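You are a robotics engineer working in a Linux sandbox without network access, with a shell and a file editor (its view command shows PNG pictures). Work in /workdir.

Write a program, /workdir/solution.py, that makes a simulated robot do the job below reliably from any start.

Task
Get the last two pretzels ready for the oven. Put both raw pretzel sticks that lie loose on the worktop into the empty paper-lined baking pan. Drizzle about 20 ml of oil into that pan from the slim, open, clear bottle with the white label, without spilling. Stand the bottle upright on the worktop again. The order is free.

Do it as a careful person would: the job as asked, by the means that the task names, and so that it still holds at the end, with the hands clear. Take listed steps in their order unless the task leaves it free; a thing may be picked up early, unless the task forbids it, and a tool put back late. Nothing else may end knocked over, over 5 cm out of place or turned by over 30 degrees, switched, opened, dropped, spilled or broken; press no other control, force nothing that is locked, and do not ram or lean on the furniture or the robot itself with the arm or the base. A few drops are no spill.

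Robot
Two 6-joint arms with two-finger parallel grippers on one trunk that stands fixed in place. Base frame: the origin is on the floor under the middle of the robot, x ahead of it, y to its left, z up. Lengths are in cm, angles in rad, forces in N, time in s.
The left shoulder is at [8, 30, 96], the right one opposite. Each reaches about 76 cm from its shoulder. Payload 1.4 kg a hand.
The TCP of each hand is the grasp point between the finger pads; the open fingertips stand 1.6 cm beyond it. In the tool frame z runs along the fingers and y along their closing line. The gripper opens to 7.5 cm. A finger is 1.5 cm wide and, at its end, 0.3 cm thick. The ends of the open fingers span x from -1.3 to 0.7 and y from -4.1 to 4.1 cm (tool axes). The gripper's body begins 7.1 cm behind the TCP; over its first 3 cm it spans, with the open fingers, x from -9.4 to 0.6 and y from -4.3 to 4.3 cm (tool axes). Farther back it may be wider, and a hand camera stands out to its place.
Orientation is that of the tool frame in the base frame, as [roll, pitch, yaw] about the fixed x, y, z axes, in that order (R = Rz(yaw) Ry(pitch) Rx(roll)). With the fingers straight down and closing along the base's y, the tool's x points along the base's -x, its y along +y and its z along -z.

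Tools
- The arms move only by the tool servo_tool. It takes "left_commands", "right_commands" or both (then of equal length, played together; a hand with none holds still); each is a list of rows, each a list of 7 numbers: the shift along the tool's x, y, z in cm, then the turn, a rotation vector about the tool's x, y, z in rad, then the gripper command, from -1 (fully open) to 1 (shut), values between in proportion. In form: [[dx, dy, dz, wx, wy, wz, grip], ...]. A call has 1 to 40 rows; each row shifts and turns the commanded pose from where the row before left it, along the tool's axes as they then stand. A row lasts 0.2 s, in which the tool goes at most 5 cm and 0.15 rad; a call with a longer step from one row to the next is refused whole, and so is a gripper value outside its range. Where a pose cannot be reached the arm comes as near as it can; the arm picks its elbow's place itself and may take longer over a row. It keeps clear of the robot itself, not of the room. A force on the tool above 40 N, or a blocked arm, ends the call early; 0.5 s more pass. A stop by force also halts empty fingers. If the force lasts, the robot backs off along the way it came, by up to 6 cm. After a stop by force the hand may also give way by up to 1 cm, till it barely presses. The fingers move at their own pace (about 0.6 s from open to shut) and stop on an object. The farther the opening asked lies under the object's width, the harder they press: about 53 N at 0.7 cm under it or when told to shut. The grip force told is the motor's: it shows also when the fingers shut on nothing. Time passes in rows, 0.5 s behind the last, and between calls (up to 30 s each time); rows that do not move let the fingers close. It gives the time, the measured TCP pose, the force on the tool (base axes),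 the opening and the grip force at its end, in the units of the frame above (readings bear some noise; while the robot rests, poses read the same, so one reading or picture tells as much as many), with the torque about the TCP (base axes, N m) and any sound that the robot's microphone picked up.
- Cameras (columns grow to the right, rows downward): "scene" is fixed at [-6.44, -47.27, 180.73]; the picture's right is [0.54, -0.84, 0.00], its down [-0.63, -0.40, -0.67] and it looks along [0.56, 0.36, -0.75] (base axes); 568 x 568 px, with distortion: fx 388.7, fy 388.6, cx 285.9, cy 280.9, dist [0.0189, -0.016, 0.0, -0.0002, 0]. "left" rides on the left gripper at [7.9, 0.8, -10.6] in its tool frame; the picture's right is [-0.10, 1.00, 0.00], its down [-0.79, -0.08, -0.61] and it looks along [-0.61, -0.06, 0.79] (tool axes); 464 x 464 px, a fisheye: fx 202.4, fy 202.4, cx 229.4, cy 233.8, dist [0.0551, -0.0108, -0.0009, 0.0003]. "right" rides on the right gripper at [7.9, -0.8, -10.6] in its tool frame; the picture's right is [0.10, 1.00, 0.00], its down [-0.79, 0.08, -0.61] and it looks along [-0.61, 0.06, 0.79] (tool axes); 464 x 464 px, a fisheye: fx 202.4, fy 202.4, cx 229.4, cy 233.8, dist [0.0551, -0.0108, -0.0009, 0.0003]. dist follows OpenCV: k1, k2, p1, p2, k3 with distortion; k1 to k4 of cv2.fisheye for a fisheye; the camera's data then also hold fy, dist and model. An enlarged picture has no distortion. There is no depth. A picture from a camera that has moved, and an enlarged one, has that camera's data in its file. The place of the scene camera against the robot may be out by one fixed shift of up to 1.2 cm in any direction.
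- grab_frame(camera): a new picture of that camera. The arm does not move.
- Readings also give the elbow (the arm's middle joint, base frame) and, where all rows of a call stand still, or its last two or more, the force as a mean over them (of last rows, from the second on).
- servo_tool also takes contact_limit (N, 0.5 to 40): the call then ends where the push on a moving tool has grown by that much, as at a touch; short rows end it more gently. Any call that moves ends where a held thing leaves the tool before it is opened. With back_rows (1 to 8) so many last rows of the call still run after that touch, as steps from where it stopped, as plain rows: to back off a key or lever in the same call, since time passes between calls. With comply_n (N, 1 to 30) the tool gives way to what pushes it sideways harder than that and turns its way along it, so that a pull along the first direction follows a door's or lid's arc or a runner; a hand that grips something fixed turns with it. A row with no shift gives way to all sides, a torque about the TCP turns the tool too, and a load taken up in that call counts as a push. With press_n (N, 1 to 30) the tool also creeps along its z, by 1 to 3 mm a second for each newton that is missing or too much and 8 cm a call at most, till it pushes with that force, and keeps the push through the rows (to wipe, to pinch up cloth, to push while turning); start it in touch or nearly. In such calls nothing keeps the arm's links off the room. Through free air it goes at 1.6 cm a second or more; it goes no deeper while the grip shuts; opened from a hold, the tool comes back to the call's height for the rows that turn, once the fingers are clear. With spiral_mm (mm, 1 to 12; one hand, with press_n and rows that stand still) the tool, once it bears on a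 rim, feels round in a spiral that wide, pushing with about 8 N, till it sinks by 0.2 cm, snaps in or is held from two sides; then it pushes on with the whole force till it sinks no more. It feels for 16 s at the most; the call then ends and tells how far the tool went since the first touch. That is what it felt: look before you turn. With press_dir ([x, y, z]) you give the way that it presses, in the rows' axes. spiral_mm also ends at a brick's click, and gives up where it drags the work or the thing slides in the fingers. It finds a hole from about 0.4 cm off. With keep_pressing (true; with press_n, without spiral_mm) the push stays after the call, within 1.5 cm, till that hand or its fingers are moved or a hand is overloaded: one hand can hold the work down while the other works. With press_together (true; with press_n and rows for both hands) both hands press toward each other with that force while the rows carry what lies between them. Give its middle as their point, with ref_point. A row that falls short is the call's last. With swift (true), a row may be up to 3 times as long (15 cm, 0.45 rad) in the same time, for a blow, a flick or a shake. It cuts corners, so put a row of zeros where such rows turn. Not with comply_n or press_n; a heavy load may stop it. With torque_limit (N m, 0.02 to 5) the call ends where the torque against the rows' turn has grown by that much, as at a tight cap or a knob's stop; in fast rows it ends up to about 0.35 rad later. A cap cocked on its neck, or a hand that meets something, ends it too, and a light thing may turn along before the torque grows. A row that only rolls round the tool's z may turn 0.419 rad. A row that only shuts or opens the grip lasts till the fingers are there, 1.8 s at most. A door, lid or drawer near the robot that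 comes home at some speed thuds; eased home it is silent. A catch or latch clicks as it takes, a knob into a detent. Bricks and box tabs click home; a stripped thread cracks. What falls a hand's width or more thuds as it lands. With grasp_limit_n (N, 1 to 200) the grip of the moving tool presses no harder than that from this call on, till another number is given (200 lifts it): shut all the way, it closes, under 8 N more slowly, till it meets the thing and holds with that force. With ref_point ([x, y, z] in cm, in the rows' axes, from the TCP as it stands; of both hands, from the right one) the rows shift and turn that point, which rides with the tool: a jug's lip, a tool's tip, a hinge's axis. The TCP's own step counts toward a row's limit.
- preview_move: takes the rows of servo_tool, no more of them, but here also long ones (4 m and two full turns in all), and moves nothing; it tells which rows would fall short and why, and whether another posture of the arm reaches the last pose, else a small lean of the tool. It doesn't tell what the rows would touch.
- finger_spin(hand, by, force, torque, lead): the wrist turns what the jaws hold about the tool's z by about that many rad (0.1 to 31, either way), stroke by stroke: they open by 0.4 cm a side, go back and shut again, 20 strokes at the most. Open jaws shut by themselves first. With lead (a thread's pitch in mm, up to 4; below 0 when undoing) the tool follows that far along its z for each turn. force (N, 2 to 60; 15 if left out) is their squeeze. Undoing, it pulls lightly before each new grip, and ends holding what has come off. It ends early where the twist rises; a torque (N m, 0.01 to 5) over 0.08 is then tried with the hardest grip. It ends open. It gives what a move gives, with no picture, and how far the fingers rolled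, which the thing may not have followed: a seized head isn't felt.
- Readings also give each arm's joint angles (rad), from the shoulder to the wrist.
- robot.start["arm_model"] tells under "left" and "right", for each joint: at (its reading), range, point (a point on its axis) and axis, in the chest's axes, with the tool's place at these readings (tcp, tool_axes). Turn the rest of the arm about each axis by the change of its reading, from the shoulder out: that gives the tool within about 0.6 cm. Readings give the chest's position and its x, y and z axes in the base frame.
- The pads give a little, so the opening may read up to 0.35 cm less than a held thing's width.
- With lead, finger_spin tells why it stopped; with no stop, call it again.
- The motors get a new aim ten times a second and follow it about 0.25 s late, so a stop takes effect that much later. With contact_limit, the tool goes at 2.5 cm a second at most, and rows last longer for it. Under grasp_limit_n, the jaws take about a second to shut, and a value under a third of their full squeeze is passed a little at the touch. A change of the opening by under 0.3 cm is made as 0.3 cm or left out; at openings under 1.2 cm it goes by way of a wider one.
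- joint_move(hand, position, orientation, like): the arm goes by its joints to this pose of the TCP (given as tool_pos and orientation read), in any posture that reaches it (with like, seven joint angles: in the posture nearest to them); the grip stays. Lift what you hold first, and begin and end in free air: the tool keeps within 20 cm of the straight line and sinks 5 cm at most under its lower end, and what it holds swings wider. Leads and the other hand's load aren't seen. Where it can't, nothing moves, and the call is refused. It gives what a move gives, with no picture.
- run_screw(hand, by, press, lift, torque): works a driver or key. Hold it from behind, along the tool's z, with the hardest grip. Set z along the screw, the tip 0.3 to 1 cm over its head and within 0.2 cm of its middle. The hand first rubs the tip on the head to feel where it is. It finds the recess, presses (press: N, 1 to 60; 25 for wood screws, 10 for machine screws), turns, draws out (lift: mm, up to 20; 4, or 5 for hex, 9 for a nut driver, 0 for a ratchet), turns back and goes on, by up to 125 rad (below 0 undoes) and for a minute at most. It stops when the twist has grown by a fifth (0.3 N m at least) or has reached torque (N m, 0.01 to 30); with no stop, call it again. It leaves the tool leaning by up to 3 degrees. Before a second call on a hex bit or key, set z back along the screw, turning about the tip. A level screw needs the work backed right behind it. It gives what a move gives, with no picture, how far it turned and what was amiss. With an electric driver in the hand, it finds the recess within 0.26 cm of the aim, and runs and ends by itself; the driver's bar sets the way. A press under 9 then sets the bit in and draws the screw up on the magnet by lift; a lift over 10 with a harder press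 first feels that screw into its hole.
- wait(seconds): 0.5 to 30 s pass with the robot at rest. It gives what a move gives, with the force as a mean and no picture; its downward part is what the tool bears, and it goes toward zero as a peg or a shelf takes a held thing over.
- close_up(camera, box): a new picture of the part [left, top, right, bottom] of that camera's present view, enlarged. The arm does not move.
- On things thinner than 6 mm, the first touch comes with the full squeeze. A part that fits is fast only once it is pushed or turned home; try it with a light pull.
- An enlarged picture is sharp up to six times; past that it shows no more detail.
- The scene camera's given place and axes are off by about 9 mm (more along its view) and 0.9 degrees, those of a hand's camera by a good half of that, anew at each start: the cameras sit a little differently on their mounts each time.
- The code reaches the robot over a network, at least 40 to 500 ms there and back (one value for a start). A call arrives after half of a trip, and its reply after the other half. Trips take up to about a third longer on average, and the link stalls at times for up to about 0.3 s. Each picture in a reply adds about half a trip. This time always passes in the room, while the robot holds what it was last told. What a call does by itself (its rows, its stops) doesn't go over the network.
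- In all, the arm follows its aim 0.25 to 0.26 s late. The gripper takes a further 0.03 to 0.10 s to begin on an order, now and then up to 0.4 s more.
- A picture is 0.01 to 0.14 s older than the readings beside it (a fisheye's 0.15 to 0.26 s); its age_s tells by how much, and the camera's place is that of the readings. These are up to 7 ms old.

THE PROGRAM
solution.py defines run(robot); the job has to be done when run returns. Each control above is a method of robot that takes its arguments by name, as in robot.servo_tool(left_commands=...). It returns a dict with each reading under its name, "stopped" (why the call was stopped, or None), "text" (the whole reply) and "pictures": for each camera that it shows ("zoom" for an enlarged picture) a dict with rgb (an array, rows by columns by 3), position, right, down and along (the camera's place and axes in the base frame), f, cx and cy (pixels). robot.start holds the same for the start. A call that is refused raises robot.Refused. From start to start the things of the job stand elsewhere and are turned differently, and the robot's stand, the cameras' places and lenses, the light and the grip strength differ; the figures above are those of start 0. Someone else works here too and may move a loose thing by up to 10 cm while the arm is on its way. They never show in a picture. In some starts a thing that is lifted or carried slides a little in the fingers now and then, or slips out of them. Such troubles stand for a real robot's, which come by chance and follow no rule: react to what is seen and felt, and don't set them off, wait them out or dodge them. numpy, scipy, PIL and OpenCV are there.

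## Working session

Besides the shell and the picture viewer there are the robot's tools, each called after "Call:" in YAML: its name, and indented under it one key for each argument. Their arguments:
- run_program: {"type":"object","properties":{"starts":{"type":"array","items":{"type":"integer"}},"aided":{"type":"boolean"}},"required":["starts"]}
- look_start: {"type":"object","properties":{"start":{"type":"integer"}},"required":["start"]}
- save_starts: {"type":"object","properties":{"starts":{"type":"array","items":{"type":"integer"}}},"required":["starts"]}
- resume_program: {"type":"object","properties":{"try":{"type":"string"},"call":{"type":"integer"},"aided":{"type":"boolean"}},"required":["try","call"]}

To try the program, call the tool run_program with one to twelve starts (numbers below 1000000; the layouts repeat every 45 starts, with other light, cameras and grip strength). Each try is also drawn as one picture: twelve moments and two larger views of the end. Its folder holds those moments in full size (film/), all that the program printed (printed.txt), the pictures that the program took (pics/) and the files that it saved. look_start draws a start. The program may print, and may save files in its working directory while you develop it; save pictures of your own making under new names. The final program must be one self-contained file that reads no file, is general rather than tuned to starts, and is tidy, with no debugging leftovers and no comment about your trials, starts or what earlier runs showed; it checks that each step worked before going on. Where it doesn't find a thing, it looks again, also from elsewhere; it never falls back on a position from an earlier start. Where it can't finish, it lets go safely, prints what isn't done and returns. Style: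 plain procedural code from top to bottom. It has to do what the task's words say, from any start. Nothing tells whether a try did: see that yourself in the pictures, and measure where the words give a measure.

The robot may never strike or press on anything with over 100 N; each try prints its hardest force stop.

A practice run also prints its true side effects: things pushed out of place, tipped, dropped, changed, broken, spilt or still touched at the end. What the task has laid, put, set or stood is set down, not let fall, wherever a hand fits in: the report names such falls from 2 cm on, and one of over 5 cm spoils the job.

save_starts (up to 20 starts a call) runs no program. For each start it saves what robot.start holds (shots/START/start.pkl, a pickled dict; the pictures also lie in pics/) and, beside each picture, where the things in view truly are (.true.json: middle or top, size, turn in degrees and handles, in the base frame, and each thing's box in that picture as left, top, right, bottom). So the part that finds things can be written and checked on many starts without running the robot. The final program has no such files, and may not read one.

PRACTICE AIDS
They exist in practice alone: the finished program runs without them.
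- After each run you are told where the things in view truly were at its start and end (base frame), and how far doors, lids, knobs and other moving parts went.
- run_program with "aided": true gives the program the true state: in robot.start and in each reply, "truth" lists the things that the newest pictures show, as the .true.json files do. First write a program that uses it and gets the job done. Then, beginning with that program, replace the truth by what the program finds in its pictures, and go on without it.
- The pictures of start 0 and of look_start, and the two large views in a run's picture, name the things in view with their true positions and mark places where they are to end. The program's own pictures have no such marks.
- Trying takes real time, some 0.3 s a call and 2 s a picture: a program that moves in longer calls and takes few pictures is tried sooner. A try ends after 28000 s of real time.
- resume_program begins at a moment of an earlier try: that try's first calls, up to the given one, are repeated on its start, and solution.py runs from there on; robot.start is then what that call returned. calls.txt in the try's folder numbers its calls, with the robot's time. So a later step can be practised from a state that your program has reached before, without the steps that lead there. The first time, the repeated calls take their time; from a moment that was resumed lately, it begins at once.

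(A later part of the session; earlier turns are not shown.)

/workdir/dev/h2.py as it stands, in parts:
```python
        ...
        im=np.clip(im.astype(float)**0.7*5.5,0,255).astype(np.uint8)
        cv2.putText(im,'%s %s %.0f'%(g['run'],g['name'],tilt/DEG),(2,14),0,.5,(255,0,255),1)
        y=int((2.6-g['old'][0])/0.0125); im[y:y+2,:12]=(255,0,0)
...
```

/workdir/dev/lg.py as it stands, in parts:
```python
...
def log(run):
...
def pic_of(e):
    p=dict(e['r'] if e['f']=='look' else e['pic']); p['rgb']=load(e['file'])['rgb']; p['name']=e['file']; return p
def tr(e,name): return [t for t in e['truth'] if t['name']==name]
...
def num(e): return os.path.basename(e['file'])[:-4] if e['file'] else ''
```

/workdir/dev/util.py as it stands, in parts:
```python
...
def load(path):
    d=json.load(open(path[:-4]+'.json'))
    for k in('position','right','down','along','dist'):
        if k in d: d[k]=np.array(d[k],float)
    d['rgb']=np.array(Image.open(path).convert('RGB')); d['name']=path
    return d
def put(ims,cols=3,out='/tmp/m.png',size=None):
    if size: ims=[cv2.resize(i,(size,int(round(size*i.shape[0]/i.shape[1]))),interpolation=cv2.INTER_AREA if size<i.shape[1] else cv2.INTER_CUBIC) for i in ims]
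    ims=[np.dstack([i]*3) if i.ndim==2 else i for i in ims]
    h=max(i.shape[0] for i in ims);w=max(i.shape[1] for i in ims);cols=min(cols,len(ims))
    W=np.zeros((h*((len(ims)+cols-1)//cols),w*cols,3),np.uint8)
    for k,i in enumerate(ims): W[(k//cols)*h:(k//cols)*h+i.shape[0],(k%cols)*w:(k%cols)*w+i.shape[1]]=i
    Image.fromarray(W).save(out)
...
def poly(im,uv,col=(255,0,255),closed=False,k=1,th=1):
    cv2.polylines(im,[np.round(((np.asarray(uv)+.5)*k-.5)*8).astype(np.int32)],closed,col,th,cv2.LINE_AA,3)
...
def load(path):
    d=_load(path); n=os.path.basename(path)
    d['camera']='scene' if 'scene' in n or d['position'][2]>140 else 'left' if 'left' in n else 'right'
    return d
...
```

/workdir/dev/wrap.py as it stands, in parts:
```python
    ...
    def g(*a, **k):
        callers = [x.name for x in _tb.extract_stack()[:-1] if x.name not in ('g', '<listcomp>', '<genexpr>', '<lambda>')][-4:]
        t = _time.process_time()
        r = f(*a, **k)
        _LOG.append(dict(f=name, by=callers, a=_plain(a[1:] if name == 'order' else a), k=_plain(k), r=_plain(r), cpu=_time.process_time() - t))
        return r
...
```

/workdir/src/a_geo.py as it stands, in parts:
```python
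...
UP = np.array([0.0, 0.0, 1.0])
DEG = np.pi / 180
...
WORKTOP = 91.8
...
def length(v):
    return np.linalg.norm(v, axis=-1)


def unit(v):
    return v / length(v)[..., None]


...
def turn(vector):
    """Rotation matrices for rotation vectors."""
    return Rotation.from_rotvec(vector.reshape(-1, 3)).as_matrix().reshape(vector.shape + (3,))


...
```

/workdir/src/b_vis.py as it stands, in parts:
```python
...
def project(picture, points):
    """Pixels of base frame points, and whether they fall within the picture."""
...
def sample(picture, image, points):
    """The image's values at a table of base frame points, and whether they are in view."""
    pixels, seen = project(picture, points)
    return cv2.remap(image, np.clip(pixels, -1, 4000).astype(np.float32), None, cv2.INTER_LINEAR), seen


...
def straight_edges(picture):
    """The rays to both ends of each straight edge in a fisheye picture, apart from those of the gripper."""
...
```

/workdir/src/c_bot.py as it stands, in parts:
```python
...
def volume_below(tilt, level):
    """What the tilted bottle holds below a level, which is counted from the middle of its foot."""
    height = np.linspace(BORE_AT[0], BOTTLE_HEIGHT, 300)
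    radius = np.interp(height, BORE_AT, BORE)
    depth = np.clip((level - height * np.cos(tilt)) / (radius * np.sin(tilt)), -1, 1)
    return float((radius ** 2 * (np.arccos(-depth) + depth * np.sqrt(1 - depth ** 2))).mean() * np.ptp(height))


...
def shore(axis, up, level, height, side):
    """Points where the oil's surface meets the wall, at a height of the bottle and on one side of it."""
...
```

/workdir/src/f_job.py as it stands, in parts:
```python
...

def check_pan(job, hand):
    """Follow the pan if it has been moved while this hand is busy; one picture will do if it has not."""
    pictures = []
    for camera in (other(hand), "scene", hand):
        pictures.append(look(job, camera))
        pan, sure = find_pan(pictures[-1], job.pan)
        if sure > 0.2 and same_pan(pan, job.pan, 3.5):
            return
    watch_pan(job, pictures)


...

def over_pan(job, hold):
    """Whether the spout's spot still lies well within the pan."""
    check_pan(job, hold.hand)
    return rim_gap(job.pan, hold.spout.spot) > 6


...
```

```bash
cd /workdir; cat dev/tl.py; python3 dev/tl.py 012_start55 o | cut -c1-220
```

```text
from lg import *
what=sys.argv[2] if len(sys.argv)>2 else 'psbo'; lo,hi=(map(float,sys.argv[3:5]) if len(sys.argv)>4 else (0,1e9))
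def panerr(P,e):
    t=tr(e,'parchment sheet'); b=tr(e,'baking pan')
    return 'err %s %.0f'%(P[:2,3]-b[0]['centre'][:2],wrapped(bearing(P[:3,0])-(b[0]['yaw']+90)*DEG,np.pi)/DEG) if b else 'at %s'%P[:2,3]
for run in sorted(d.split('/')[-2] for d in glob.glob('/workdir/runs/%s/log.pkl'%sys.argv[1])):
  print('==',run); Q=[]; PQ=[]; last=None
  for e in log(run):
    f,r,a=e['f'],e['r'],e['a']; o=None; by=e['by'][-1] if e['by'] else ''
    if f=='find_pan':
        PQ.append(round(r[1],2))
        if tr(e,'baking pan'): last=e
    if f=='fit_bottle' and by!='find_bottles': Q.append(round(r[2],2))
    if not lo<=e['t']<=hi: continue
    if f=='find_pan' and 'P' in what: o='pan %s %s q%.2f %s'%(by,num(e),r[1],panerr(r[0],e))
    if f in('watch_pan','settle_pan'):
        if 'p' in what: o='%s %s %s %s %s'%(f[:5],by,r,PQ,panerr(a[0].pan,last or e) if a[0].pan is not None else '')
        PQ=[]
    if f=='find_dough' and ('S' in what or 's' in what and by=='spot_stick'):
        o='sticks %s %s'%(e['by'][-2] if by=='spot_stick' else by,num(e)); T=tr(e,'pretzel stick')
        for s in sorted([s for s in r if within_reach(s.middle)],key=lambda s:s.odd)[:2]:
            t=min(T,key=lambda t:length(s.middle-t['centre'])) if T else None
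            o+=' (%s odd%.1f)'%('e%s %.0f'%(s.middle[:2]-t['centre'][:2],wrapped(s.angle-stick_angle(t),np.pi)/DEG) if t and length(s.middle-t['centre'])<9 else 'X%s'%s.middle[:2],s.odd)
    if f=='feel_worktop' and ('s' in what or 'h' in what): o='feel %s %.2f lean %.0f cant %.0f'%(a[1],r,lean_of(a[2])/DEG,np.arcsin(a[2][2,1])/DEG)
    if f=='move_stick' and ('s' in what or 'h' in what or not r): o='MOVE %s'%r
    if f in('line_up','plan_sticks','plan_transfer','plan_side_grasp','take_bottle','close_in','carry_stick','pick_stick','survey') and r is None: o=f+' None'
    if f=='loose_sticks' and not r: o='no loose; laid %d'%len(a[0].laid)
    if f=='sight_bottle':
        t=tr(e,'oil bottle')
        if 'b' in what and (by!='locate_bottle' or 'B' in what or not r):
            o='sight %s %s '%(by,num(e))
            if r: o+='%s lean %s'%('err %s'%(r[0]+10.3*r[1]-t[0]['centre']) if t else r[0],r[1][:2]/DEG)
            o+=' q %s'%Q
        Q=[]
    if f=='take_bottle':
        if r and 'b' in what: o='TAKEN %s %s box %s'%(r.hand,Q,r.box)
        Q=[]
    if f=='follow_label' and r is not None and ('b' in what or 'o' in what): o='SLID %s %s %s'%(num(e),np.round((np.linalg.inv(a[1])@r)[:3,3],2).tolist(),turn_between(a[1],r)/DEG)
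    if f=='follow_label' and r is None and e['cpu']>0.3: o='LOST '+num(e)
    if f=='plumb_line' and 'o' in what: o='plumb %s support %.1f'%(r[0][:2]/DEG,r[1])
    if f=='find_vertical' and 'o' in what: o='misread %.1f side %d'%(a[1].misread/DEG,a[1].spout.side)
    if f=='mount_error' and 'm' in what: o='mount %s %.2f'%(np.round(r[0],2).tolist(),r[1])
    if f=='oil_level' and 'o' in what:
        t=tr(e,'oil bottle'); tilt=np.arccos(a[2]@a[3])
        o='oil %s tilt %.1f (%s) q%.2f V %.1f'%(num(e),tilt/DEG,t[0]['tilt'] if t else '',r[1],volume_below(tilt,r[0]))
    if f=='pour_portion' and 'o' in what: o='PORTION %.1f %s'%(a[2]/DEG,r)
    if f=='order':
        if r.get('stopped'): o='STOP %s %s'%(e['by'][-4:-1],r['stopped'][:70])
        for k in r:
            if 'reach' in k or 'sound' in k or 'hear' in k or 'microphone' in k: o=(o or '')+' NOTE %s %s %s'%(e['by'][-4:-2],k[:12],str(r[k])[:90])
    if o: print('%3d %5.1f'%(e['n'],e['t']),o)
== 012_start55
 21  41.3 STOP ['carry_stick', 'ferry', 'persist'] stopped in row 18 (right hand): the held thing left the tool; the comm
 47  83.8 STOP ['carry_stick', 'ferry', 'persist'] stopped in row 17 (left hand): the held thing left the tool; the comma
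 59  97.3 no loose; laid 2
 90 133.1 plumb [-1.2 -1.9] support 4.0
 90 133.1 misread 2.1 side 1
 93 136.3 oil 113_zoom tilt 79.8 (80) q0.32 V 94.1
 96 139.4 oil 116_zoom tilt 75.7 (76) q0.38 V 83.3
 99 142.5 oil 120_zoom tilt 68.1 (69) q0.34 V 84.4
102 145.8 oil 123_zoom tilt 62.2 (63) q0.26 V 85.1
110 156.7 plumb [ 4.7 -1.8] support 4.3
110 156.7 misread 0.9 side 1
113 161.0 oil 136_zoom tilt 80.1 (82) q0.19 V 58.4
116 164.1 oil 139_zoom tilt 75.6 (77) q0.34 V 65.3
119 167.2 oil 142_zoom tilt 68.0 (70) q0.36 V 66.2
122 170.3 oil 146_zoom tilt 62.0 (64) q0.17 V 70.6
130 183.3 plumb [ 3.7 -0.8] support 6.0
130 183.3 misread -3.3 side -1
133 187.1 oil 159_zoom tilt 80.0 (80) q0.32 V 93.4
136 190.3 oil 162_zoom tilt 76.0 (76) q0.44 V 90.9
139 193.6 oil 165_zoom tilt 67.8 (68) q0.22 V 86.3
142 196.7 oil 168_zoom tilt 62.2 (62) q0.38 V 84.7
147 206.1 PORTION 93.9 True
149 208.0 oil 177_zoom tilt 76.1 (76) q0.41 V 83.4
152 217.5 SLID 180_zoom [0.25, -0.0, -0.1] [ 0.  -0.4 -4. ]
187 261.6 SLID 219_zoom [0.17, -0.0, -0.2] [-0.  -0.9 -2.5]
192 269.9 plumb [ 3.6 -1.9] support 4.3
192 269.9 misread 1.1 side 1
195 273.0 SLID 227_zoom [0.37, 0.0, 0.01] [-0.   0.2 -7.3]
195 273.0 oil 227_zoom tilt 79.5 (81) q0.17 V 71.0
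198 278.5 oil 231_zoom tilt 76.0 (77) q0.34 V 65.0
201 281.9 oil 234_zoom tilt 67.7 (69) q0.43 V 69.6
204 285.0 oil 237_zoom tilt 62.1 (63) q0.44 V 71.7
207 293.2 PORTION 95.1 True
209 295.1 oil 243_zoom tilt 69.8 (71) q0.40 V 51.3
212 298.2 oil 246_zoom tilt 61.7 (63) q0.42 V 53.2
215 304.6 SLID 249_zoom [0.17, 0.0, -0.01] [ 0.   0.3 -5.1]
```

```bash
cd /workdir; python3 dev/tl.py 012_start47 o | cut -c1-200; cat dev/k12.py; cat dev/m1.py; ls dev
```

```text
== 012_start47
 47  93.1 STOP ['carry_stick', 'ferry', 'persist'] stopped in row 21 (left hand): the held thing left the tool; the comma
 55 103.0 MOVE False
 59 108.0 no loose; laid 2
 92 148.8 plumb [-0.7 -3.6] support 3.5
 92 148.8 misread 3.7 side 1
 94 151.7 oil 114_zoom tilt 78.5 (80) q0.77 V 84.3
 97 155.3 oil 117_zoom tilt 75.6 (77) q0.75 V 83.4
100 158.9 oil 121_zoom tilt 68.0 (69) q0.84 V 86.2
103 162.4 oil 124_zoom tilt 62.1 (63) q0.71 V 86.9
108 173.1 PORTION 94.3 True
110 175.1 oil 132_zoom tilt 69.5 (71) q0.46 V 70.4
113 183.5 PORTION 92.9 True
115 185.4 oil 138_zoom tilt 69.6 (71) q0.56 V 68.7
118 193.7 PORTION 93.0 True
120 195.7 SLID 144_zoom [0.32, -0.0, 0.17] [0.  0.9 3.2]
120 195.7 oil 144_zoom tilt 70.0 (70) q0.57 V 67.8
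123 206.8 PORTION 93.2 True
125 208.7 oil 150_zoom tilt 69.8 (70) q0.58 V 68.6
128 217.3 PORTION 93.9 True
130 219.3 SLID 156_zoom [0.23, 0.0, 0.28] [-0.  -1.9  0.3]
130 219.3 oil 156_zoom tilt 69.1 (70) q0.48 V 69.2
133 230.4 PORTION 94.7 True
135 232.3 oil 162_zoom tilt 69.7 (70) q0.61 V 62.8
138 240.2 SLID 165_zoom [0.37, 0.0, -0.11] [ 0.  -2.3  0.3]
from lg import *
def draw(p,foot,axis,col):
    im=p.setdefault('im',p['rgb'].copy()); u=unit(np.cross(axis,[1,0,0.])); v=np.cross(axis,u); a=np.linspace(0,6.3,60)
    for h,r in((0.1,2.58),(LABEL_LOW,3.12),(LABEL_HIGH,3.12)):
        poly(im,project(p,foot+h*axis+r*(along(np.cos(a),u)+along(np.sin(a),v)))[0],col)
    return im
if __name__=='__main__':
  ims=[]
  for spec in sys.argv[1:]:
    run,ns=spec.split(':'); L=log(run); B=[t for t in L[0]['r']['truth'] if t['name']=='oil bottle'][0]['centre']
    for e in L:
        if e['f']=='fit_bottle' and num(e)[:3] in ns.split(',') and 'zoom' in num(e):
            p=pic_of(e); draw(p,*e['a'][1:3],(0,0,255)); im=draw(p,*e['r'][:2],(255,0,255)); ims.append(im)
            img=log_colours(p,0.6,3)
            print(run,num(e),e['by'][-2],'guess',e['a'][1]-B+10.3*UP,'fit',e['r'][0]-B+10.3*UP,e['r'][1][:2]/DEG,'q%.2f'%e['r'][2],np.round(bottle_cues(p,img,e['r'][0][None],e['r'][1][None],0.05)[0],2).tolist())
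  put(ims,4)
from util import *
import sys
ims=[]
for spec in sys.argv[2:]:
    run,ns=spec.split(':')
    for n in ns.split(','):
        f=glob.glob(f'/workdir/runs/{run}/pics/{n}_*.png')[0]; im=np.array(Image.open(f).convert('RGB'))
        im=cv2.resize(im,(464,464),interpolation=cv2.INTER_AREA); cv2.putText(im,run[9:]+' '+os.path.basename(f)[:-4],(5,20),0,.6,(255,0,255),2); ims.append(im)
put(ims,int(sys.argv[1]))
e1.py
e2.py
e3.py
e4.py
e5.py
ed.py
g1.py
g2.py
g3.py
g4.py
g5.py
g6.py
g7.py
g8.py
h1.py
h10.py
h2.py
h3.py
h4.py
h5.py
h6.py
h7.py
h8.py
h9.py
k1.py
k10.py
k11.py
k12.py
k2.py
k3.py
k4.py
k5.py
k6.py
k7.py
k8.py
k9.py
lg.py
lib0.py
m1.py
mont.py
mv.py
t1.py
t10.py
t11.py
t2.py
t3.py
t4.py
t5.py
t6.py
t7.py
t8.py
t9.py
tl.py
util.py
vis0.py
vis1.py
wrap.py
```

```bash
cd /workdir/dev; python3 m1.py 4 012_start55:113,120,139,142,162,165,177,234,243,246 012_start47:121,132,144,156,162; ls ../runs/012_start55/ ../runs/012_start55/film | head -30
```

```text
../runs/012_start55/:
calls.txt
film
film.png
log.pkl
pics
printed.txt
solution.py

../runs/012_start55/film:
00_0s.png
01_21s.png
02_44s.png
03_57s.png
04_85s.png
05_101s.png
06_127s.png
07_159s.png
08_197s.png
09_222s.png
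10_262s.png
11_321s.png
```

View /tmp/m.png

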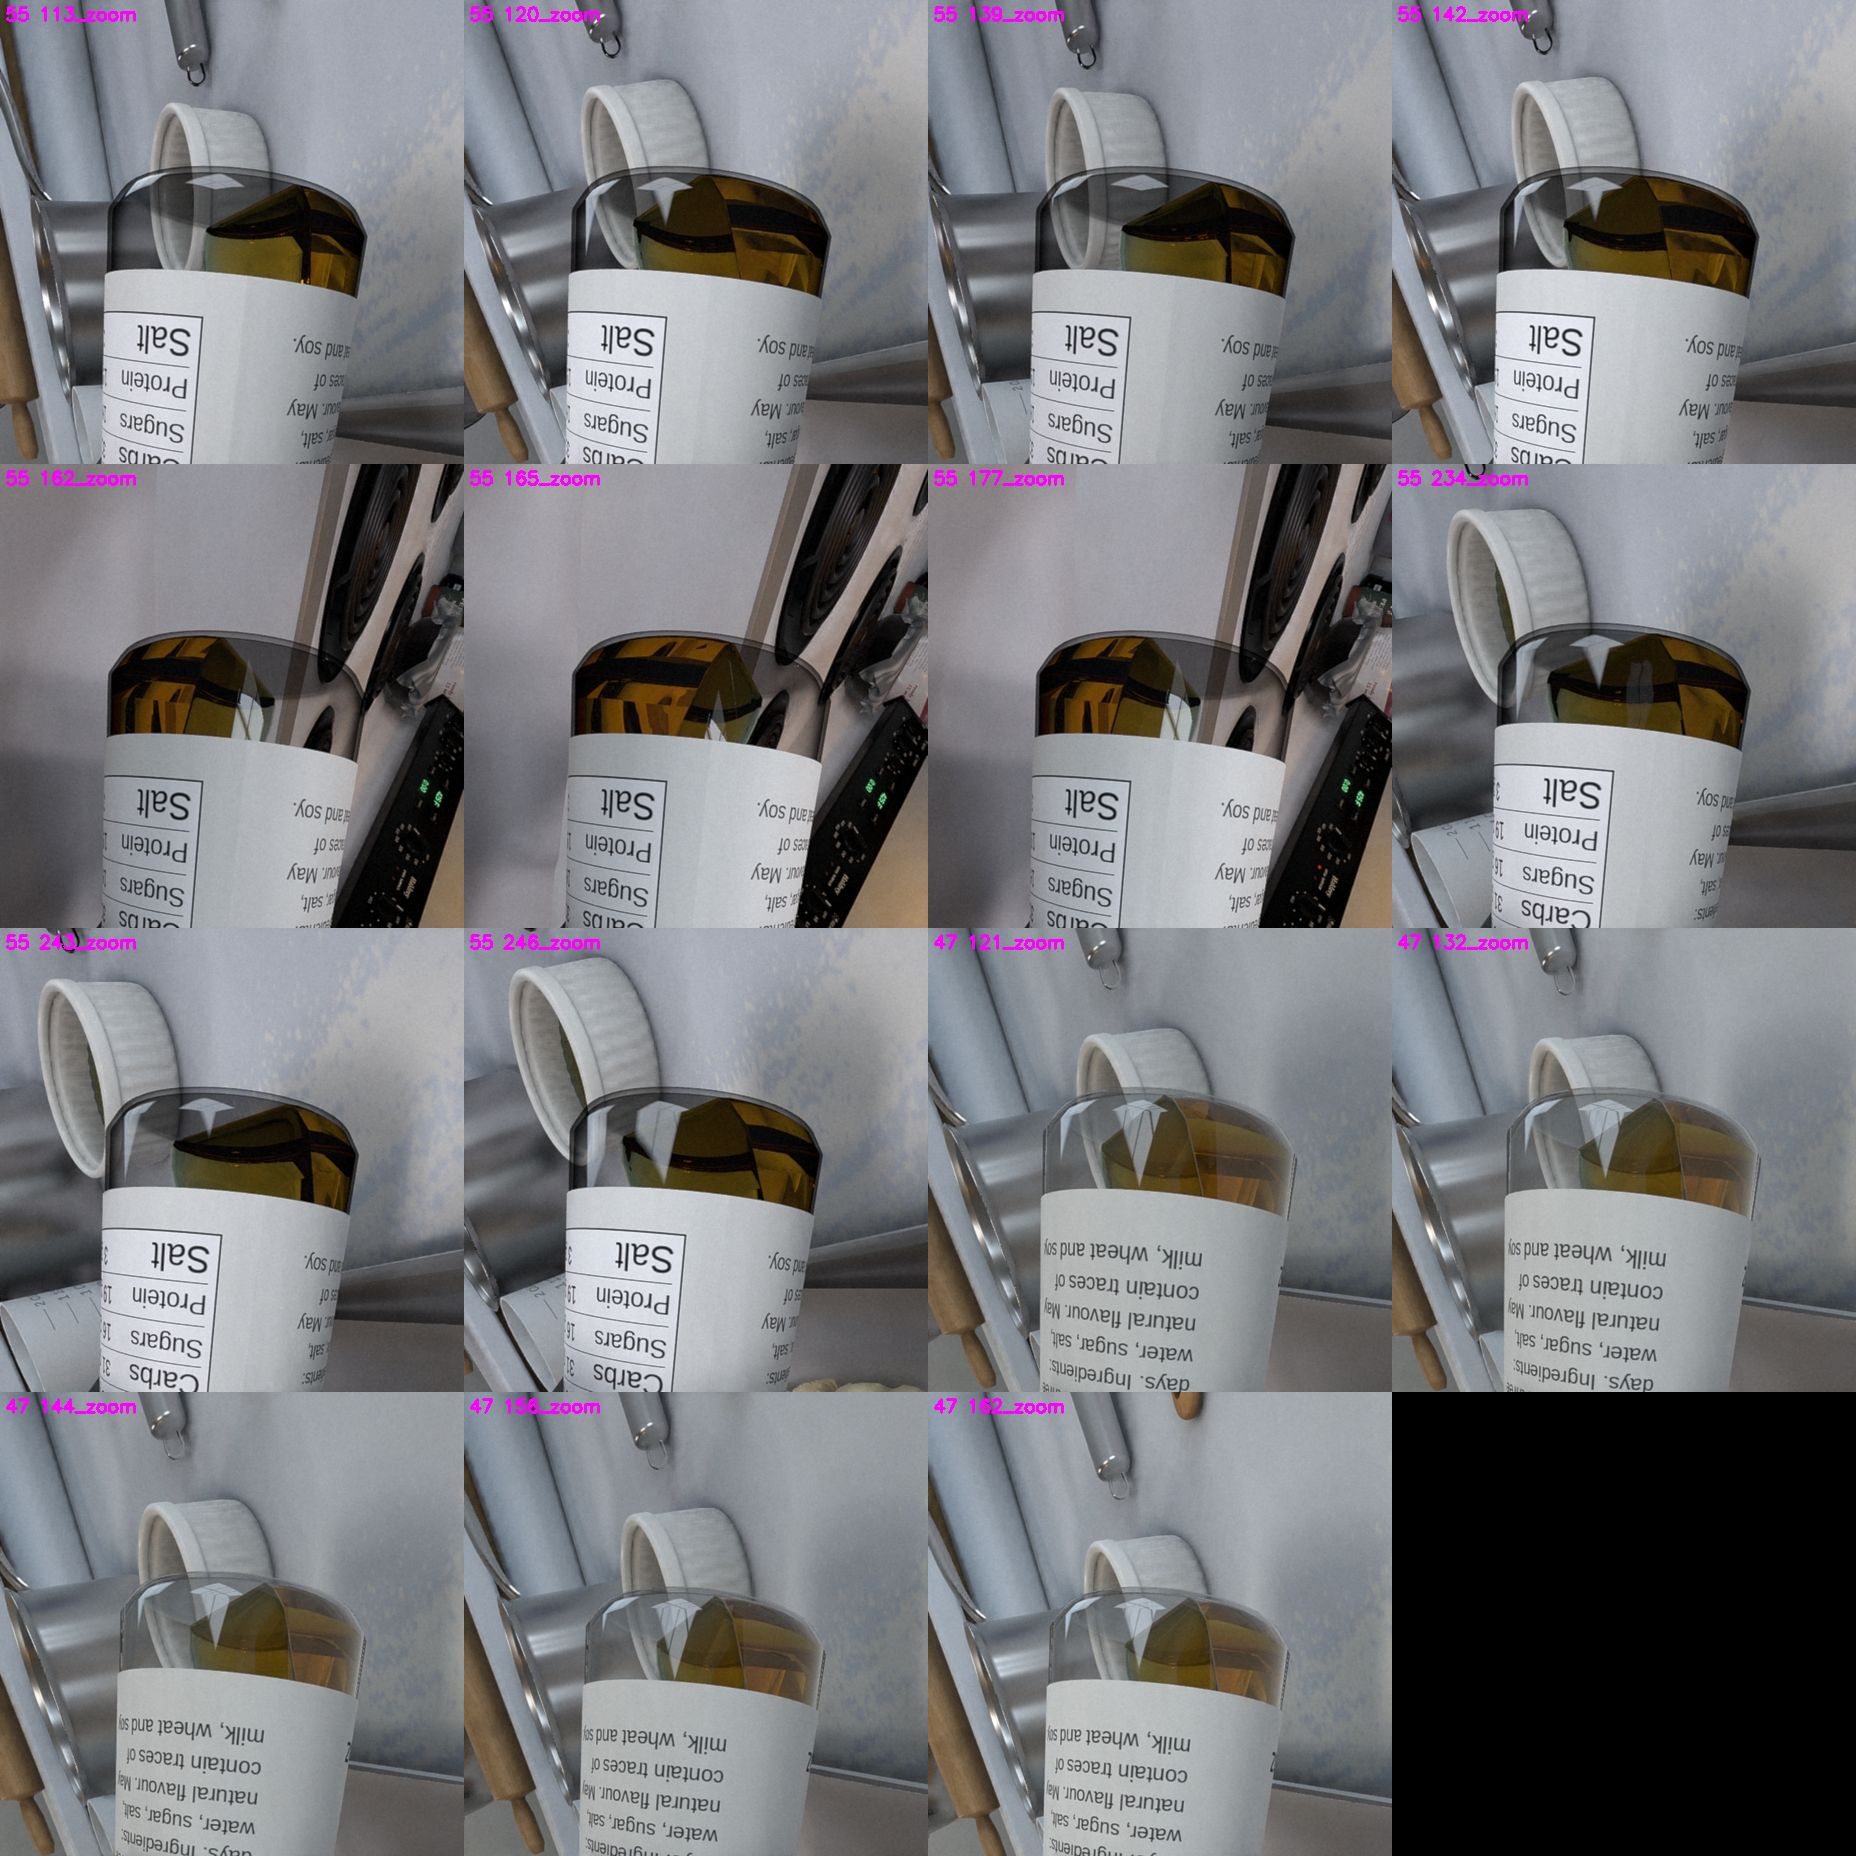

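```bash
cd /workdir/dev; cat k2.py; echo ------; cat k3.py; echo -----; cat util.py; python3 - <<'E'
from lg import *
L=log('012_start55')
for e in L:
    if e['f']=='look' and e['by'][-1]=='find_vertical':
        print(num(e),[t['name'] for t in e['truth']]); break
print(tr(e,'oil bottle')); print(e['truth'][1])
E
```

```text
from lg import *
def rays(picture, pixels):
    """Directions, in the base frame, in which these pixels look."""
    flat = (pixels - [picture["cx"], picture["cy"]]) / [picture["f"], picture.get("fy", picture["f"])]
    radius = length(flat) + 1e-9
    if picture.get("model") == "fisheye":
        table = np.linspace(0, 1.5, 300)
        angle = np.interp(radius, table * np.polyval([*picture["dist"][::-1], 1], table ** 2), table)
    else:
        angle = np.arctan(radius)
    return np.concatenate([along(np.sin(angle) / radius, flat), np.cos(angle)[..., None]], -1) @ camera_pose(picture)[:3, :3].T

def plumb(picture, show=False):
    grey = cv2.cvtColor(np.sqrt(picture["rgb"] * 255.0).astype(np.uint8), cv2.COLOR_RGB2GRAY)
    ends = cv2.createLineSegmentDetector().detect(grey)[0].reshape(-1, 2, 2).astype(float)
    a, b = np.moveaxis(rays(picture, ends), 1, 0)
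    size, normal, middle = length(a - b), unit(np.cross(a, b)), unit(a + b)
    local = middle @ camera_pose(picture)[:3, :3]
    keep = (size > 0.05) & (local[:, 2] > 0.42) & ((local[:, 1] < -0.15) | (np.abs(local[:, 0]) > 0.62))
    size, normal, middle = size[keep], normal[keep], middle[keep]
    def room(g): return turn(g * [1, 1, 0]) @ turn(g * UP)
    def agree(g, blur):
        axes = room(g)
        off = (normal @ axes) ** 2 / np.maximum(1 - (middle @ axes) ** 2, 0.05)
        return np.exp(-0.5 * off / (blur ** 2 + (0.0015 / size[:, None]) ** 2))
    def score(g, blur): return agree(g, blur).max(-1) @ size
    g = np.column_stack(combinations(np.arange(-8, 8.1, 2), np.arange(-8, 8.1, 2), np.arange(-44, 45, 2))) * DEG
    guess = g[score(g, 0.025).argmax()]
    guess, _ = search(lambda g: score(g, 0.015), guess, [0.03] * 3, 5, 150)
    guess, q = search(lambda g: score(g, 0.007), guess, [0.01] * 3, 5, 150)
    A=agree(guess[None],0.007)[0]
    if show:
        im=picture['rgb'].copy()
        for e,w in zip(ends[keep],A):
            poly(im,e,[(255,0,0),(0,255,0),(0,0,255)][w.argmax()] if w.max()>0.3 else (255,0,255))
        return im
    return guess, size@A, size.sum()
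if __name__=='__main__':
    import time
    G=[g for g in pickle.load(open('/tmp/g11.pkl','rb')) if g['run']=='64']
    for g in G:
        t=time.time(); guess,q,tot=plumb(g['pic']); up=turn(guess*[1,1,0])@UP
        print(g['name'],'read %.1f true %s plumb %.1f'%(np.arccos(g['axis'][2])/DEG,g['true']['tilt'],np.arccos(g['axis']@up)/DEG),guess/DEG,q,'%.1f %.2fs'%(tot,time.time()-t))
    put([plumb(G[i]['pic'],True) for i in (0,2,-1)],3)
------
from k2 import *
import time
ims=[]
for run in sorted(d.split('/')[-2] for d in glob.glob('/workdir/runs/011_start*/log.pkl')):
    L=log(run); out=[]; full=None
    for e in L:
        if e['f']=='look' and e['r'].get('model')=='fisheye':
            full=e
        if e['f']=='sight_bottle' and e['r'] and e['by'][-1]=='close_in':
            p=pic_of(full); g,q,tot=plumb(p); up=turn(g*[1,1,0])@UP
            print(run,num(full),'g',g/DEG,'q',q,'%.0f'%tot,'lean',e['r'][1][:2]/DEG,'resid',(e['r'][1]-up)[:2]/DEG)
    ims.append(plumb(p,True))
put(ims[:8],4)
-----
import json,numpy as np,cv2,pickle,glob,os
from PIL import Image
def load(path):
    d=json.load(open(path[:-4]+'.json'))
    for k in('position','right','down','along','dist'):
        if k in d: d[k]=np.array(d[k],float)
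    d['rgb']=np.array(Image.open(path).convert('RGB')); d['name']=path
    return d
def put(ims,cols=3,out='/tmp/m.png',size=None):
    if size: ims=[cv2.resize(i,(size,int(round(size*i.shape[0]/i.shape[1]))),interpolation=cv2.INTER_AREA if size<i.shape[1] else cv2.INTER_CUBIC) for i in ims]
    ims=[np.dstack([i]*3) if i.ndim==2 else i for i in ims]
    h=max(i.shape[0] for i in ims);w=max(i.shape[1] for i in ims);cols=min(cols,len(ims))
    W=np.zeros((h*((len(ims)+cols-1)//cols),w*cols,3),np.uint8)
    for k,i in enumerate(ims): W[(k//cols)*h:(k//cols)*h+i.shape[0],(k%cols)*w:(k%cols)*w+i.shape[1]]=i
    Image.fromarray(W).save(out)
def things(s):
    T={};st=[]
    for cam in('scene','left','right'):
      for o in json.load(open(f'/workdir/shots/{s}/pics/000_{cam}.true.json'))['things']:
        if o['name']=='pretzel stick':
            if o['centre'] not in [x['centre'] for x in st]: st.append(o)
        else: T[o['name']]=o
    T['sticks']=st
    return T
def poly(im,uv,col=(255,0,255),closed=False,k=1,th=1):
    cv2.polylines(im,[np.round(((np.asarray(uv)+.5)*k-.5)*8).astype(np.int32)],closed,col,th,cv2.LINE_AA,3)
_load=load
def load(path):
    d=_load(path); n=os.path.basename(path)
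    d['camera']='scene' if 'scene' in n or d['position'][2]>140 else 'left' if 'left' in n else 'right'
    return d
def parts(*names): return ''.join(open(f).read() for f in sorted(glob.glob('/workdir/src/*.py')) if os.path.basename(f)[0] in names)
107_right ['pretzel stick', 'baking pan', 'pretzel stick', 'oil bottle', 'worktop', 'parchment sheet', 'ramekin', 'measuring cup', 'oil bottle cap', 'cutlery drawer', 'corn starch box', 'corn starch box flap', 'pastry brush', 'whisk', 'baking soda box', 'utensil drawer']
[{'name': 'oil bottle', 'centre': [53.9, -23.4, 105.9], 'size': [6.4, 6.1, 20.7], 'yaw': 114.0, 'tilt': 64, 'foot_top_z': [97.8, 114.0]}]
{'name': 'baking pan', 'centre': [56.0, -13.0, 92.7], 'size': [27.5, 38.5, 1.9], 'yaw': -90.0, 'tilt': 0, 'foot_top_z': [91.8, 93.7]}
```

```bash
cd /workdir/dev; ls ../runs/012_start55/pics | sed -n 200,220p | tr '\n' ' '; cat > p1.py <<'E'
from lg import *
def show(p,up,yaw=None):
    a,b=np.moveaxis(straight_edges(p),1,0); size,normal,middle=length(a-b),unit(np.cross(a,b)),unit(a+b)
    R=turn(np.cross(UP,up)); best=None
    for y in np.arange(-45,45,0.25)*DEG:
        axes=R@turn(y*UP); A=np.exp(-0.5*((normal@axes)**2/np.maximum(1-(middle@axes)**2,0.05))/(0.007**2+(0.0015/size[:,None])**2)); s=A.max(-1)@size
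        if best is None or s>best[0]: best=s,A,y
    im=p['rgb'].copy(); s,A,y=best
    for u,v,w in zip(a,b,A):
        poly(im,project(p,p['position']+np.array([u,v]))[0],[(255,0,0),(0,255,0),(0,0,255)][w.argmax()] if w.max()>0.3 else (255,0,255))
    print(p['name'][-24:],'yaw %.1f'%(y/DEG),size@A,'of %.1f'%size.sum())
    return im
if __name__=='__main__':
  ims=[]
  for run in sys.argv[1:]:
    P=[]
    for e in log(run):
        if e['f']=='look' and e['by'][-1]=='find_vertical': P.append(pic_of(e))
        if e['f']=='plumb_line':
            print(e['r'][0][:2]/DEG); ims+=[show(p,e['r'][0]) for p in P]; P=[]
  put(ims[:8],4)
E
python3 p1.py 012_start55
```

```text
[-1.2 -1.9]
art55/pics/107_right.png yaw -1.8 [1.6 2.4 0.1] of 13.5
art55/pics/109_right.png yaw -2.0 [1.6 2.4 0.1] of 12.9
[ 4.7 -1.8]
art55/pics/130_right.png yaw -0.8 [1.6 2.5 0.3] of 14.1
art55/pics/132_right.png yaw -1.2 [1.8 2.6 0.3] of 12.8
[ 3.7 -0.8]
art55/pics/153_right.png yaw -1.8 [1.6 2.4 1.9] of 15.6
art55/pics/155_right.png yaw -1.8 [1.9 3.1 1.2] of 15.8
[ 3.6 -1.9]
art55/pics/222_right.png yaw -1.0 [1.2 2.7 0.2] of 13.4
art55/pics/224_right.png yaw -1.2 [1.6 2.7 0.3] of 13.1
```

View /tmp/m.png

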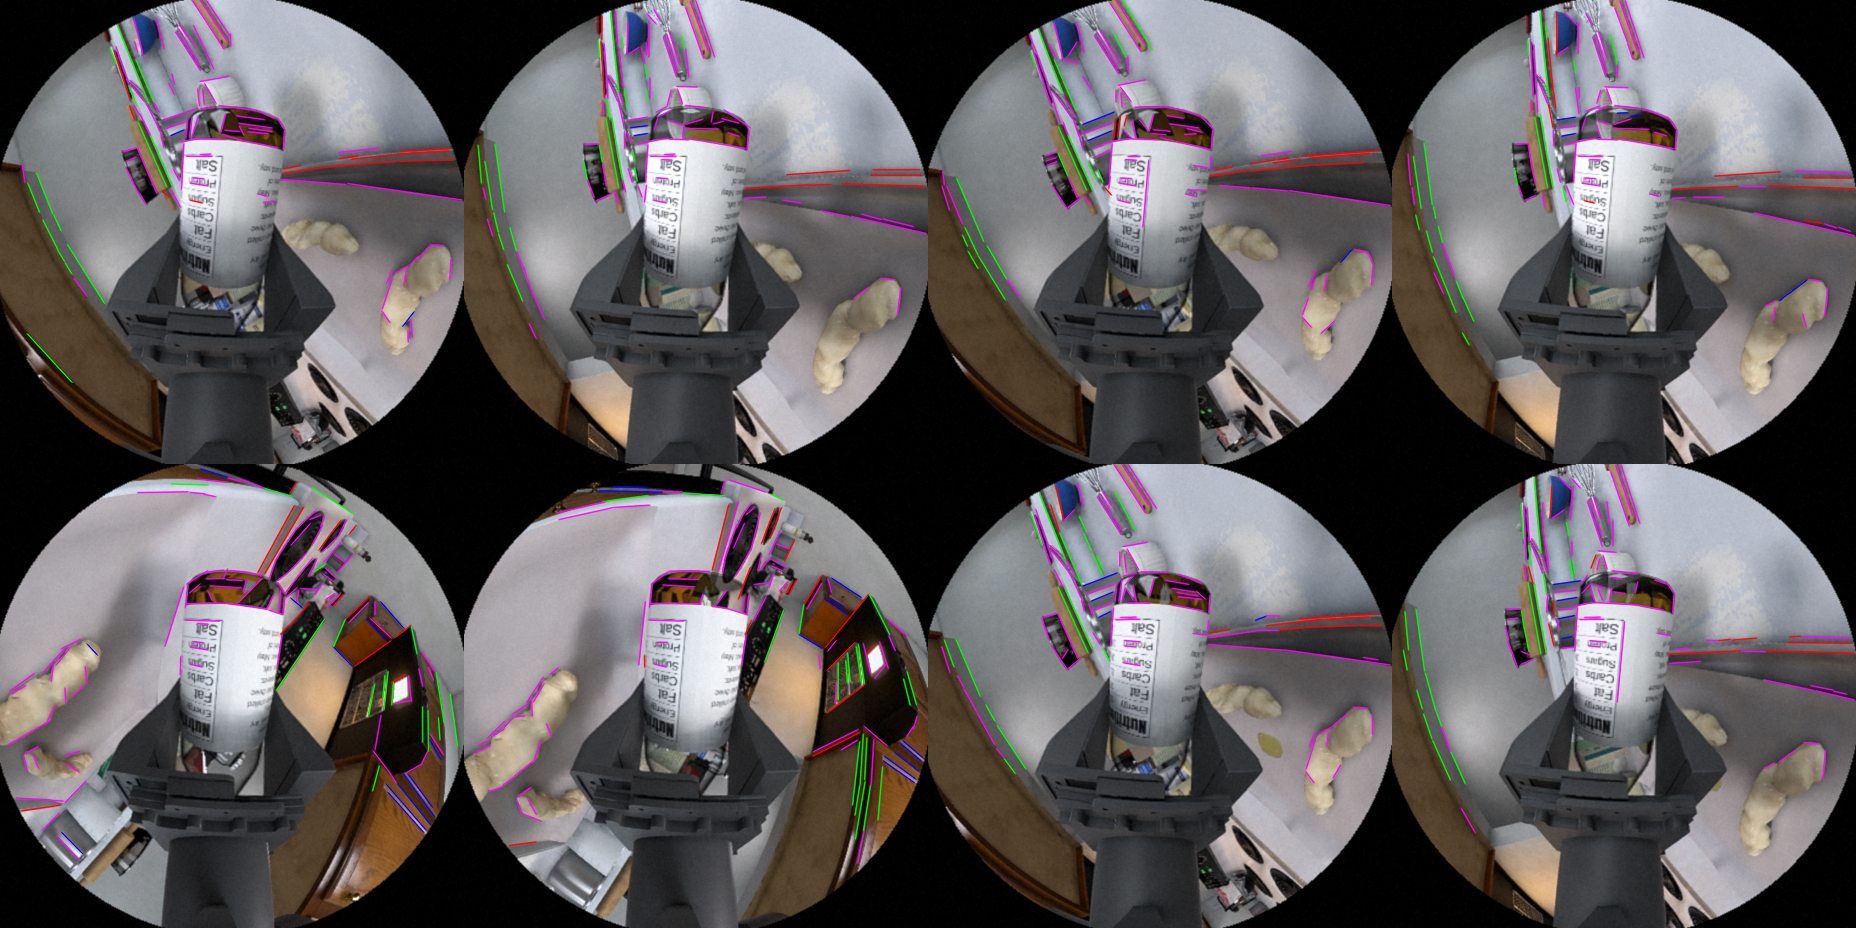

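```bash
cd /workdir/dev; cat > p2.py <<'E'
from lg import *
ims=[]
for run in sys.argv[1:]:
    L=log(run); E=[e for e in L if e['f']=='look' and e['by'][-1] in('check_pan',) and e['by'][-2]=='over_pan']
    e=E[-1]; p=pic_of(e); spot=[x for x in L if x['f']=='pour_portion'][-1]['a'][1].spout.spot
    u,v=np.meshgrid(np.arange(-20,20,.1),np.arange(-20,20,.1),indexing='ij'); g=np.dstack([spot[0]-u,spot[1]-v,0*u+WORKTOP+.3])
    im=sample(p,p['rgb'],g)[0]; cv2.putText(im,run[9:]+' '+num(e),(5,20),0,.6,(255,0,255),2); ims.append(im)
put(ims,5)
E
python3 p2.py 012_start{45,47,48,50,51,52,55,59,64}; python3 - <<'E'
from PIL import Image; import glob
print(Image.open(glob.glob('/workdir/runs/012_start45/film/11*')[0]).size, Image.open('/workdir/runs/012_start45/film.png').size)
E
```

```text
(640, 400) (1280, 1000)
```

View /tmp/m.png

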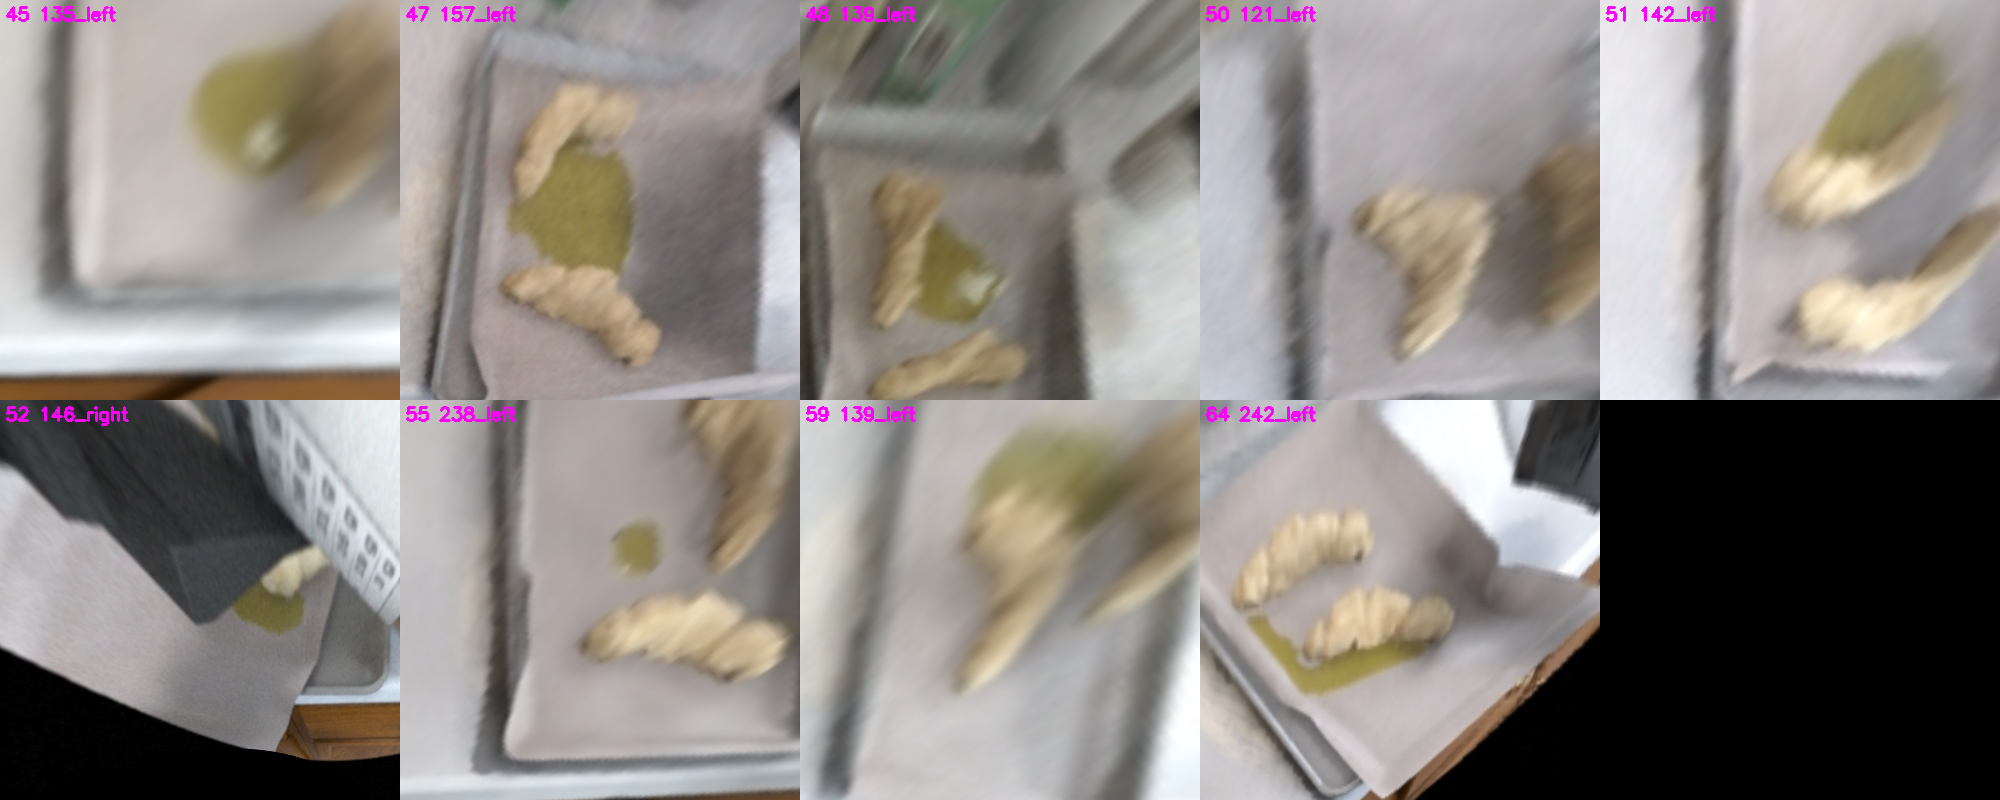

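```bash
cd /workdir/dev; ls ../runs | tr '\n' ' '; cat > p3.py <<'E'
from lg import *
G=[]
for run in sorted(d.split('/')[-2] for d in glob.glob('/workdir/runs/01[0-9]_start*/log.pkl')):
    try: L=log(run)
    except Exception as x: print(run,'skip',x); continue
    k=0
    for e in L:
        if e['f']=='pour_portion': k+=1
        if e['f']=='oil_level' and len(e['a'])==4:
            t=tr(e,'oil bottle'); G.append(dict(run=run,name=num(e)[:3],pic=pic_of(e),foot=e['a'][1],axis=e['a'][2],up=e['a'][3],r=e['r'],k=k,true=t[0] if t else None))
pickle.dump(G,open('/tmp/gauges.pkl','wb'))
for run in sorted({g['run'] for g in G}):
    print(run,' '.join('%s%.0f/%.0f(%.0f)'%('*' if g['k'] else '',np.arccos(g['axis']@g['up'])/DEG,volume_below(np.arccos(g['axis']@g['up']),g['r'][0]),100*g['r'][1]) for g in G if g['run']==run))
E
python3 p3.py | cut -c1-260; python3 tl.py '012_start*' o | grep -E '==|plumb|misread' | tr '\n' ' ' | sed 's/== /\n/g' | cut -c1-200
```

```text
004_start0 005_start0 006_start0 007_start0 008_start0 008_start1 008_start8 008_start9 009_start0 010_start0 010_start1 010_start19 010_start3 010_start5 010_start9 011_start45 011_start46 011_start48 011_start49 011_start50 011_start51 011_start52 011_start53 011_start54 011_start64 012_start45 012_start47 012_start48 012_start50 012_start51 012_start52 012_start55 012_start56 012_start57 012_start58 012_start59 012_start64 012_start45 80/88(86) 76/88(91) 67/89(93) 62/89(88) *70/77(94) *70/75(93) *70/69(92)
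012_start47 78/84(77) 76/83(75) 68/86(84) 62/87(71) *69/70(46) *70/69(56) *70/68(57) *70/69(58) *69/69(48) *70/63(61)
012_start48 80/89(79) 76/88(73) 68/90(88) 62/91(80) *70/74(78) *69/74(89) *70/71(86)
012_start50 80/75(67) 76/76(62) 68/78(87) 62/80(86) *70/58(66)
012_start51 80/82(81) 76/79(80) 68/79(69) 62/79(78) *70/69(75) *70/68(75) *69/59(79)
012_start52 80/84(82) 76/82(87) 68/84(90) 62/85(84) *70/67(90) *70/67(90) *70/66(89) *69/64(88)
012_start55 80/94(32) 76/83(38) 68/84(34) 62/85(26) 80/58(19) 76/65(34) 68/66(36) 62/71(17) 80/93(32) 76/91(44) 68/86(22) 62/85(38) *76/83(41) *80/71(17) *76/65(34) *68/70(43) *62/72(44) *70/51(40) *62/53(42)
012_start59 80/80(76) 76/79(72) 68/82(92) 62/82(90) *70/69(81) *70/67(75) *70/64(73) *70/62(77)
012_start64 80/83(82) 75/83(86) 68/85(90) 62/86(86) *69/75(87) *76/72(71) *76/72(71) *69/74(81) *62/75(86) *69/75(77) *68/75(81) *69/72(79)

012_start45  89 141.3 plumb [-2.7  1.4] support 6.2  89 141.3 misread -0.2 side 1 
012_start47  92 148.8 plumb [-0.7 -3.6] support 3.5  92 148.8 misread 3.7 side 1 
012_start48  93 131.2 plumb [-4.1 -3.8] support 4.7  93 131.2 misread 5.0 side 1 
012_start50  88 129.9 plumb [-2.2  0.9] support 3.6  88 129.9 misread 0.1 side 1 
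012_start51  96 136.3 plumb [3.5 4.1] support 4.8  96 136.3 misread -4.9 side 1 
012_start52  88 134.2 plumb [0.4 1.4] support 6.8  88 134.2 misread -1.4 side 1 
012_start55  90 133.1 plumb [-1.2 -1.9] support 4.0  90 133.1 misread 2.1 side 1 110 156.7 plumb [ 4.7 -1.8] support 4.3 110 156.7 misread 0.9 side 1 130 183.3 plumb [ 3.7 -0.8] support 6.0 130 183.3 
012_start56 
012_start57 
012_start58 
012_start59  89 140.7 plumb [-0.4 -0.6] support 3.8  89 140.7 misread 0.8 side 1 
012_start64 151 254.0 plumb [0.4 4. ] support 5.4 151 254.0 misread -3.2 side 1 182 298.1 plumb [0.5 3.8] support 6.5 182 298.1 misread -3.2 side 1 
```

```bash
cd /workdir/dev; cat > p4.py <<'E'
from lg import *
G=pickle.load(open('/tmp/gauges.pkl','rb'))
def unwrap(g):
    p,foot,axis,up=g['pic'],g['foot'],g['axis'],g['up']
    near=np.sign((p['position']-foot)@np.cross(axis,up))
    level=np.arange(-1.2,2.3,0.0125); height=np.linspace(0.1,1.9,90)
    im=sample(p,p['rgb'],foot+shore(axis,up,level[None]+0*height[:,None],height[:,None]+0*level[None],near))[0].copy()
    im=(255*(im/255.)**0.6).astype(np.uint8)
    x=int((g['r'][0]+1.2)/0.0125); im[:8,x]=(255,0,255); im[-8:,x]=(255,0,255)
    cv2.putText(im,'%s %s %.0f'%(g['run'][9:],g['name'],np.arccos(axis@up)/DEG),(2,12),0,.4,(255,0,255),1)
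    return im
if __name__=='__main__':
    S=[g for g in G if g['run'][-2:]=='55']+[g for g in G if g['run'][-2:] in('47','50')][:15]+G[:2]
    put([cv2.resize(unwrap(g),None,fx=1.6,fy=1.6,interpolation=cv2.INTER_CUBIC) for g in S],4)
E
python3 p4.py
```

```text
(no output)
```

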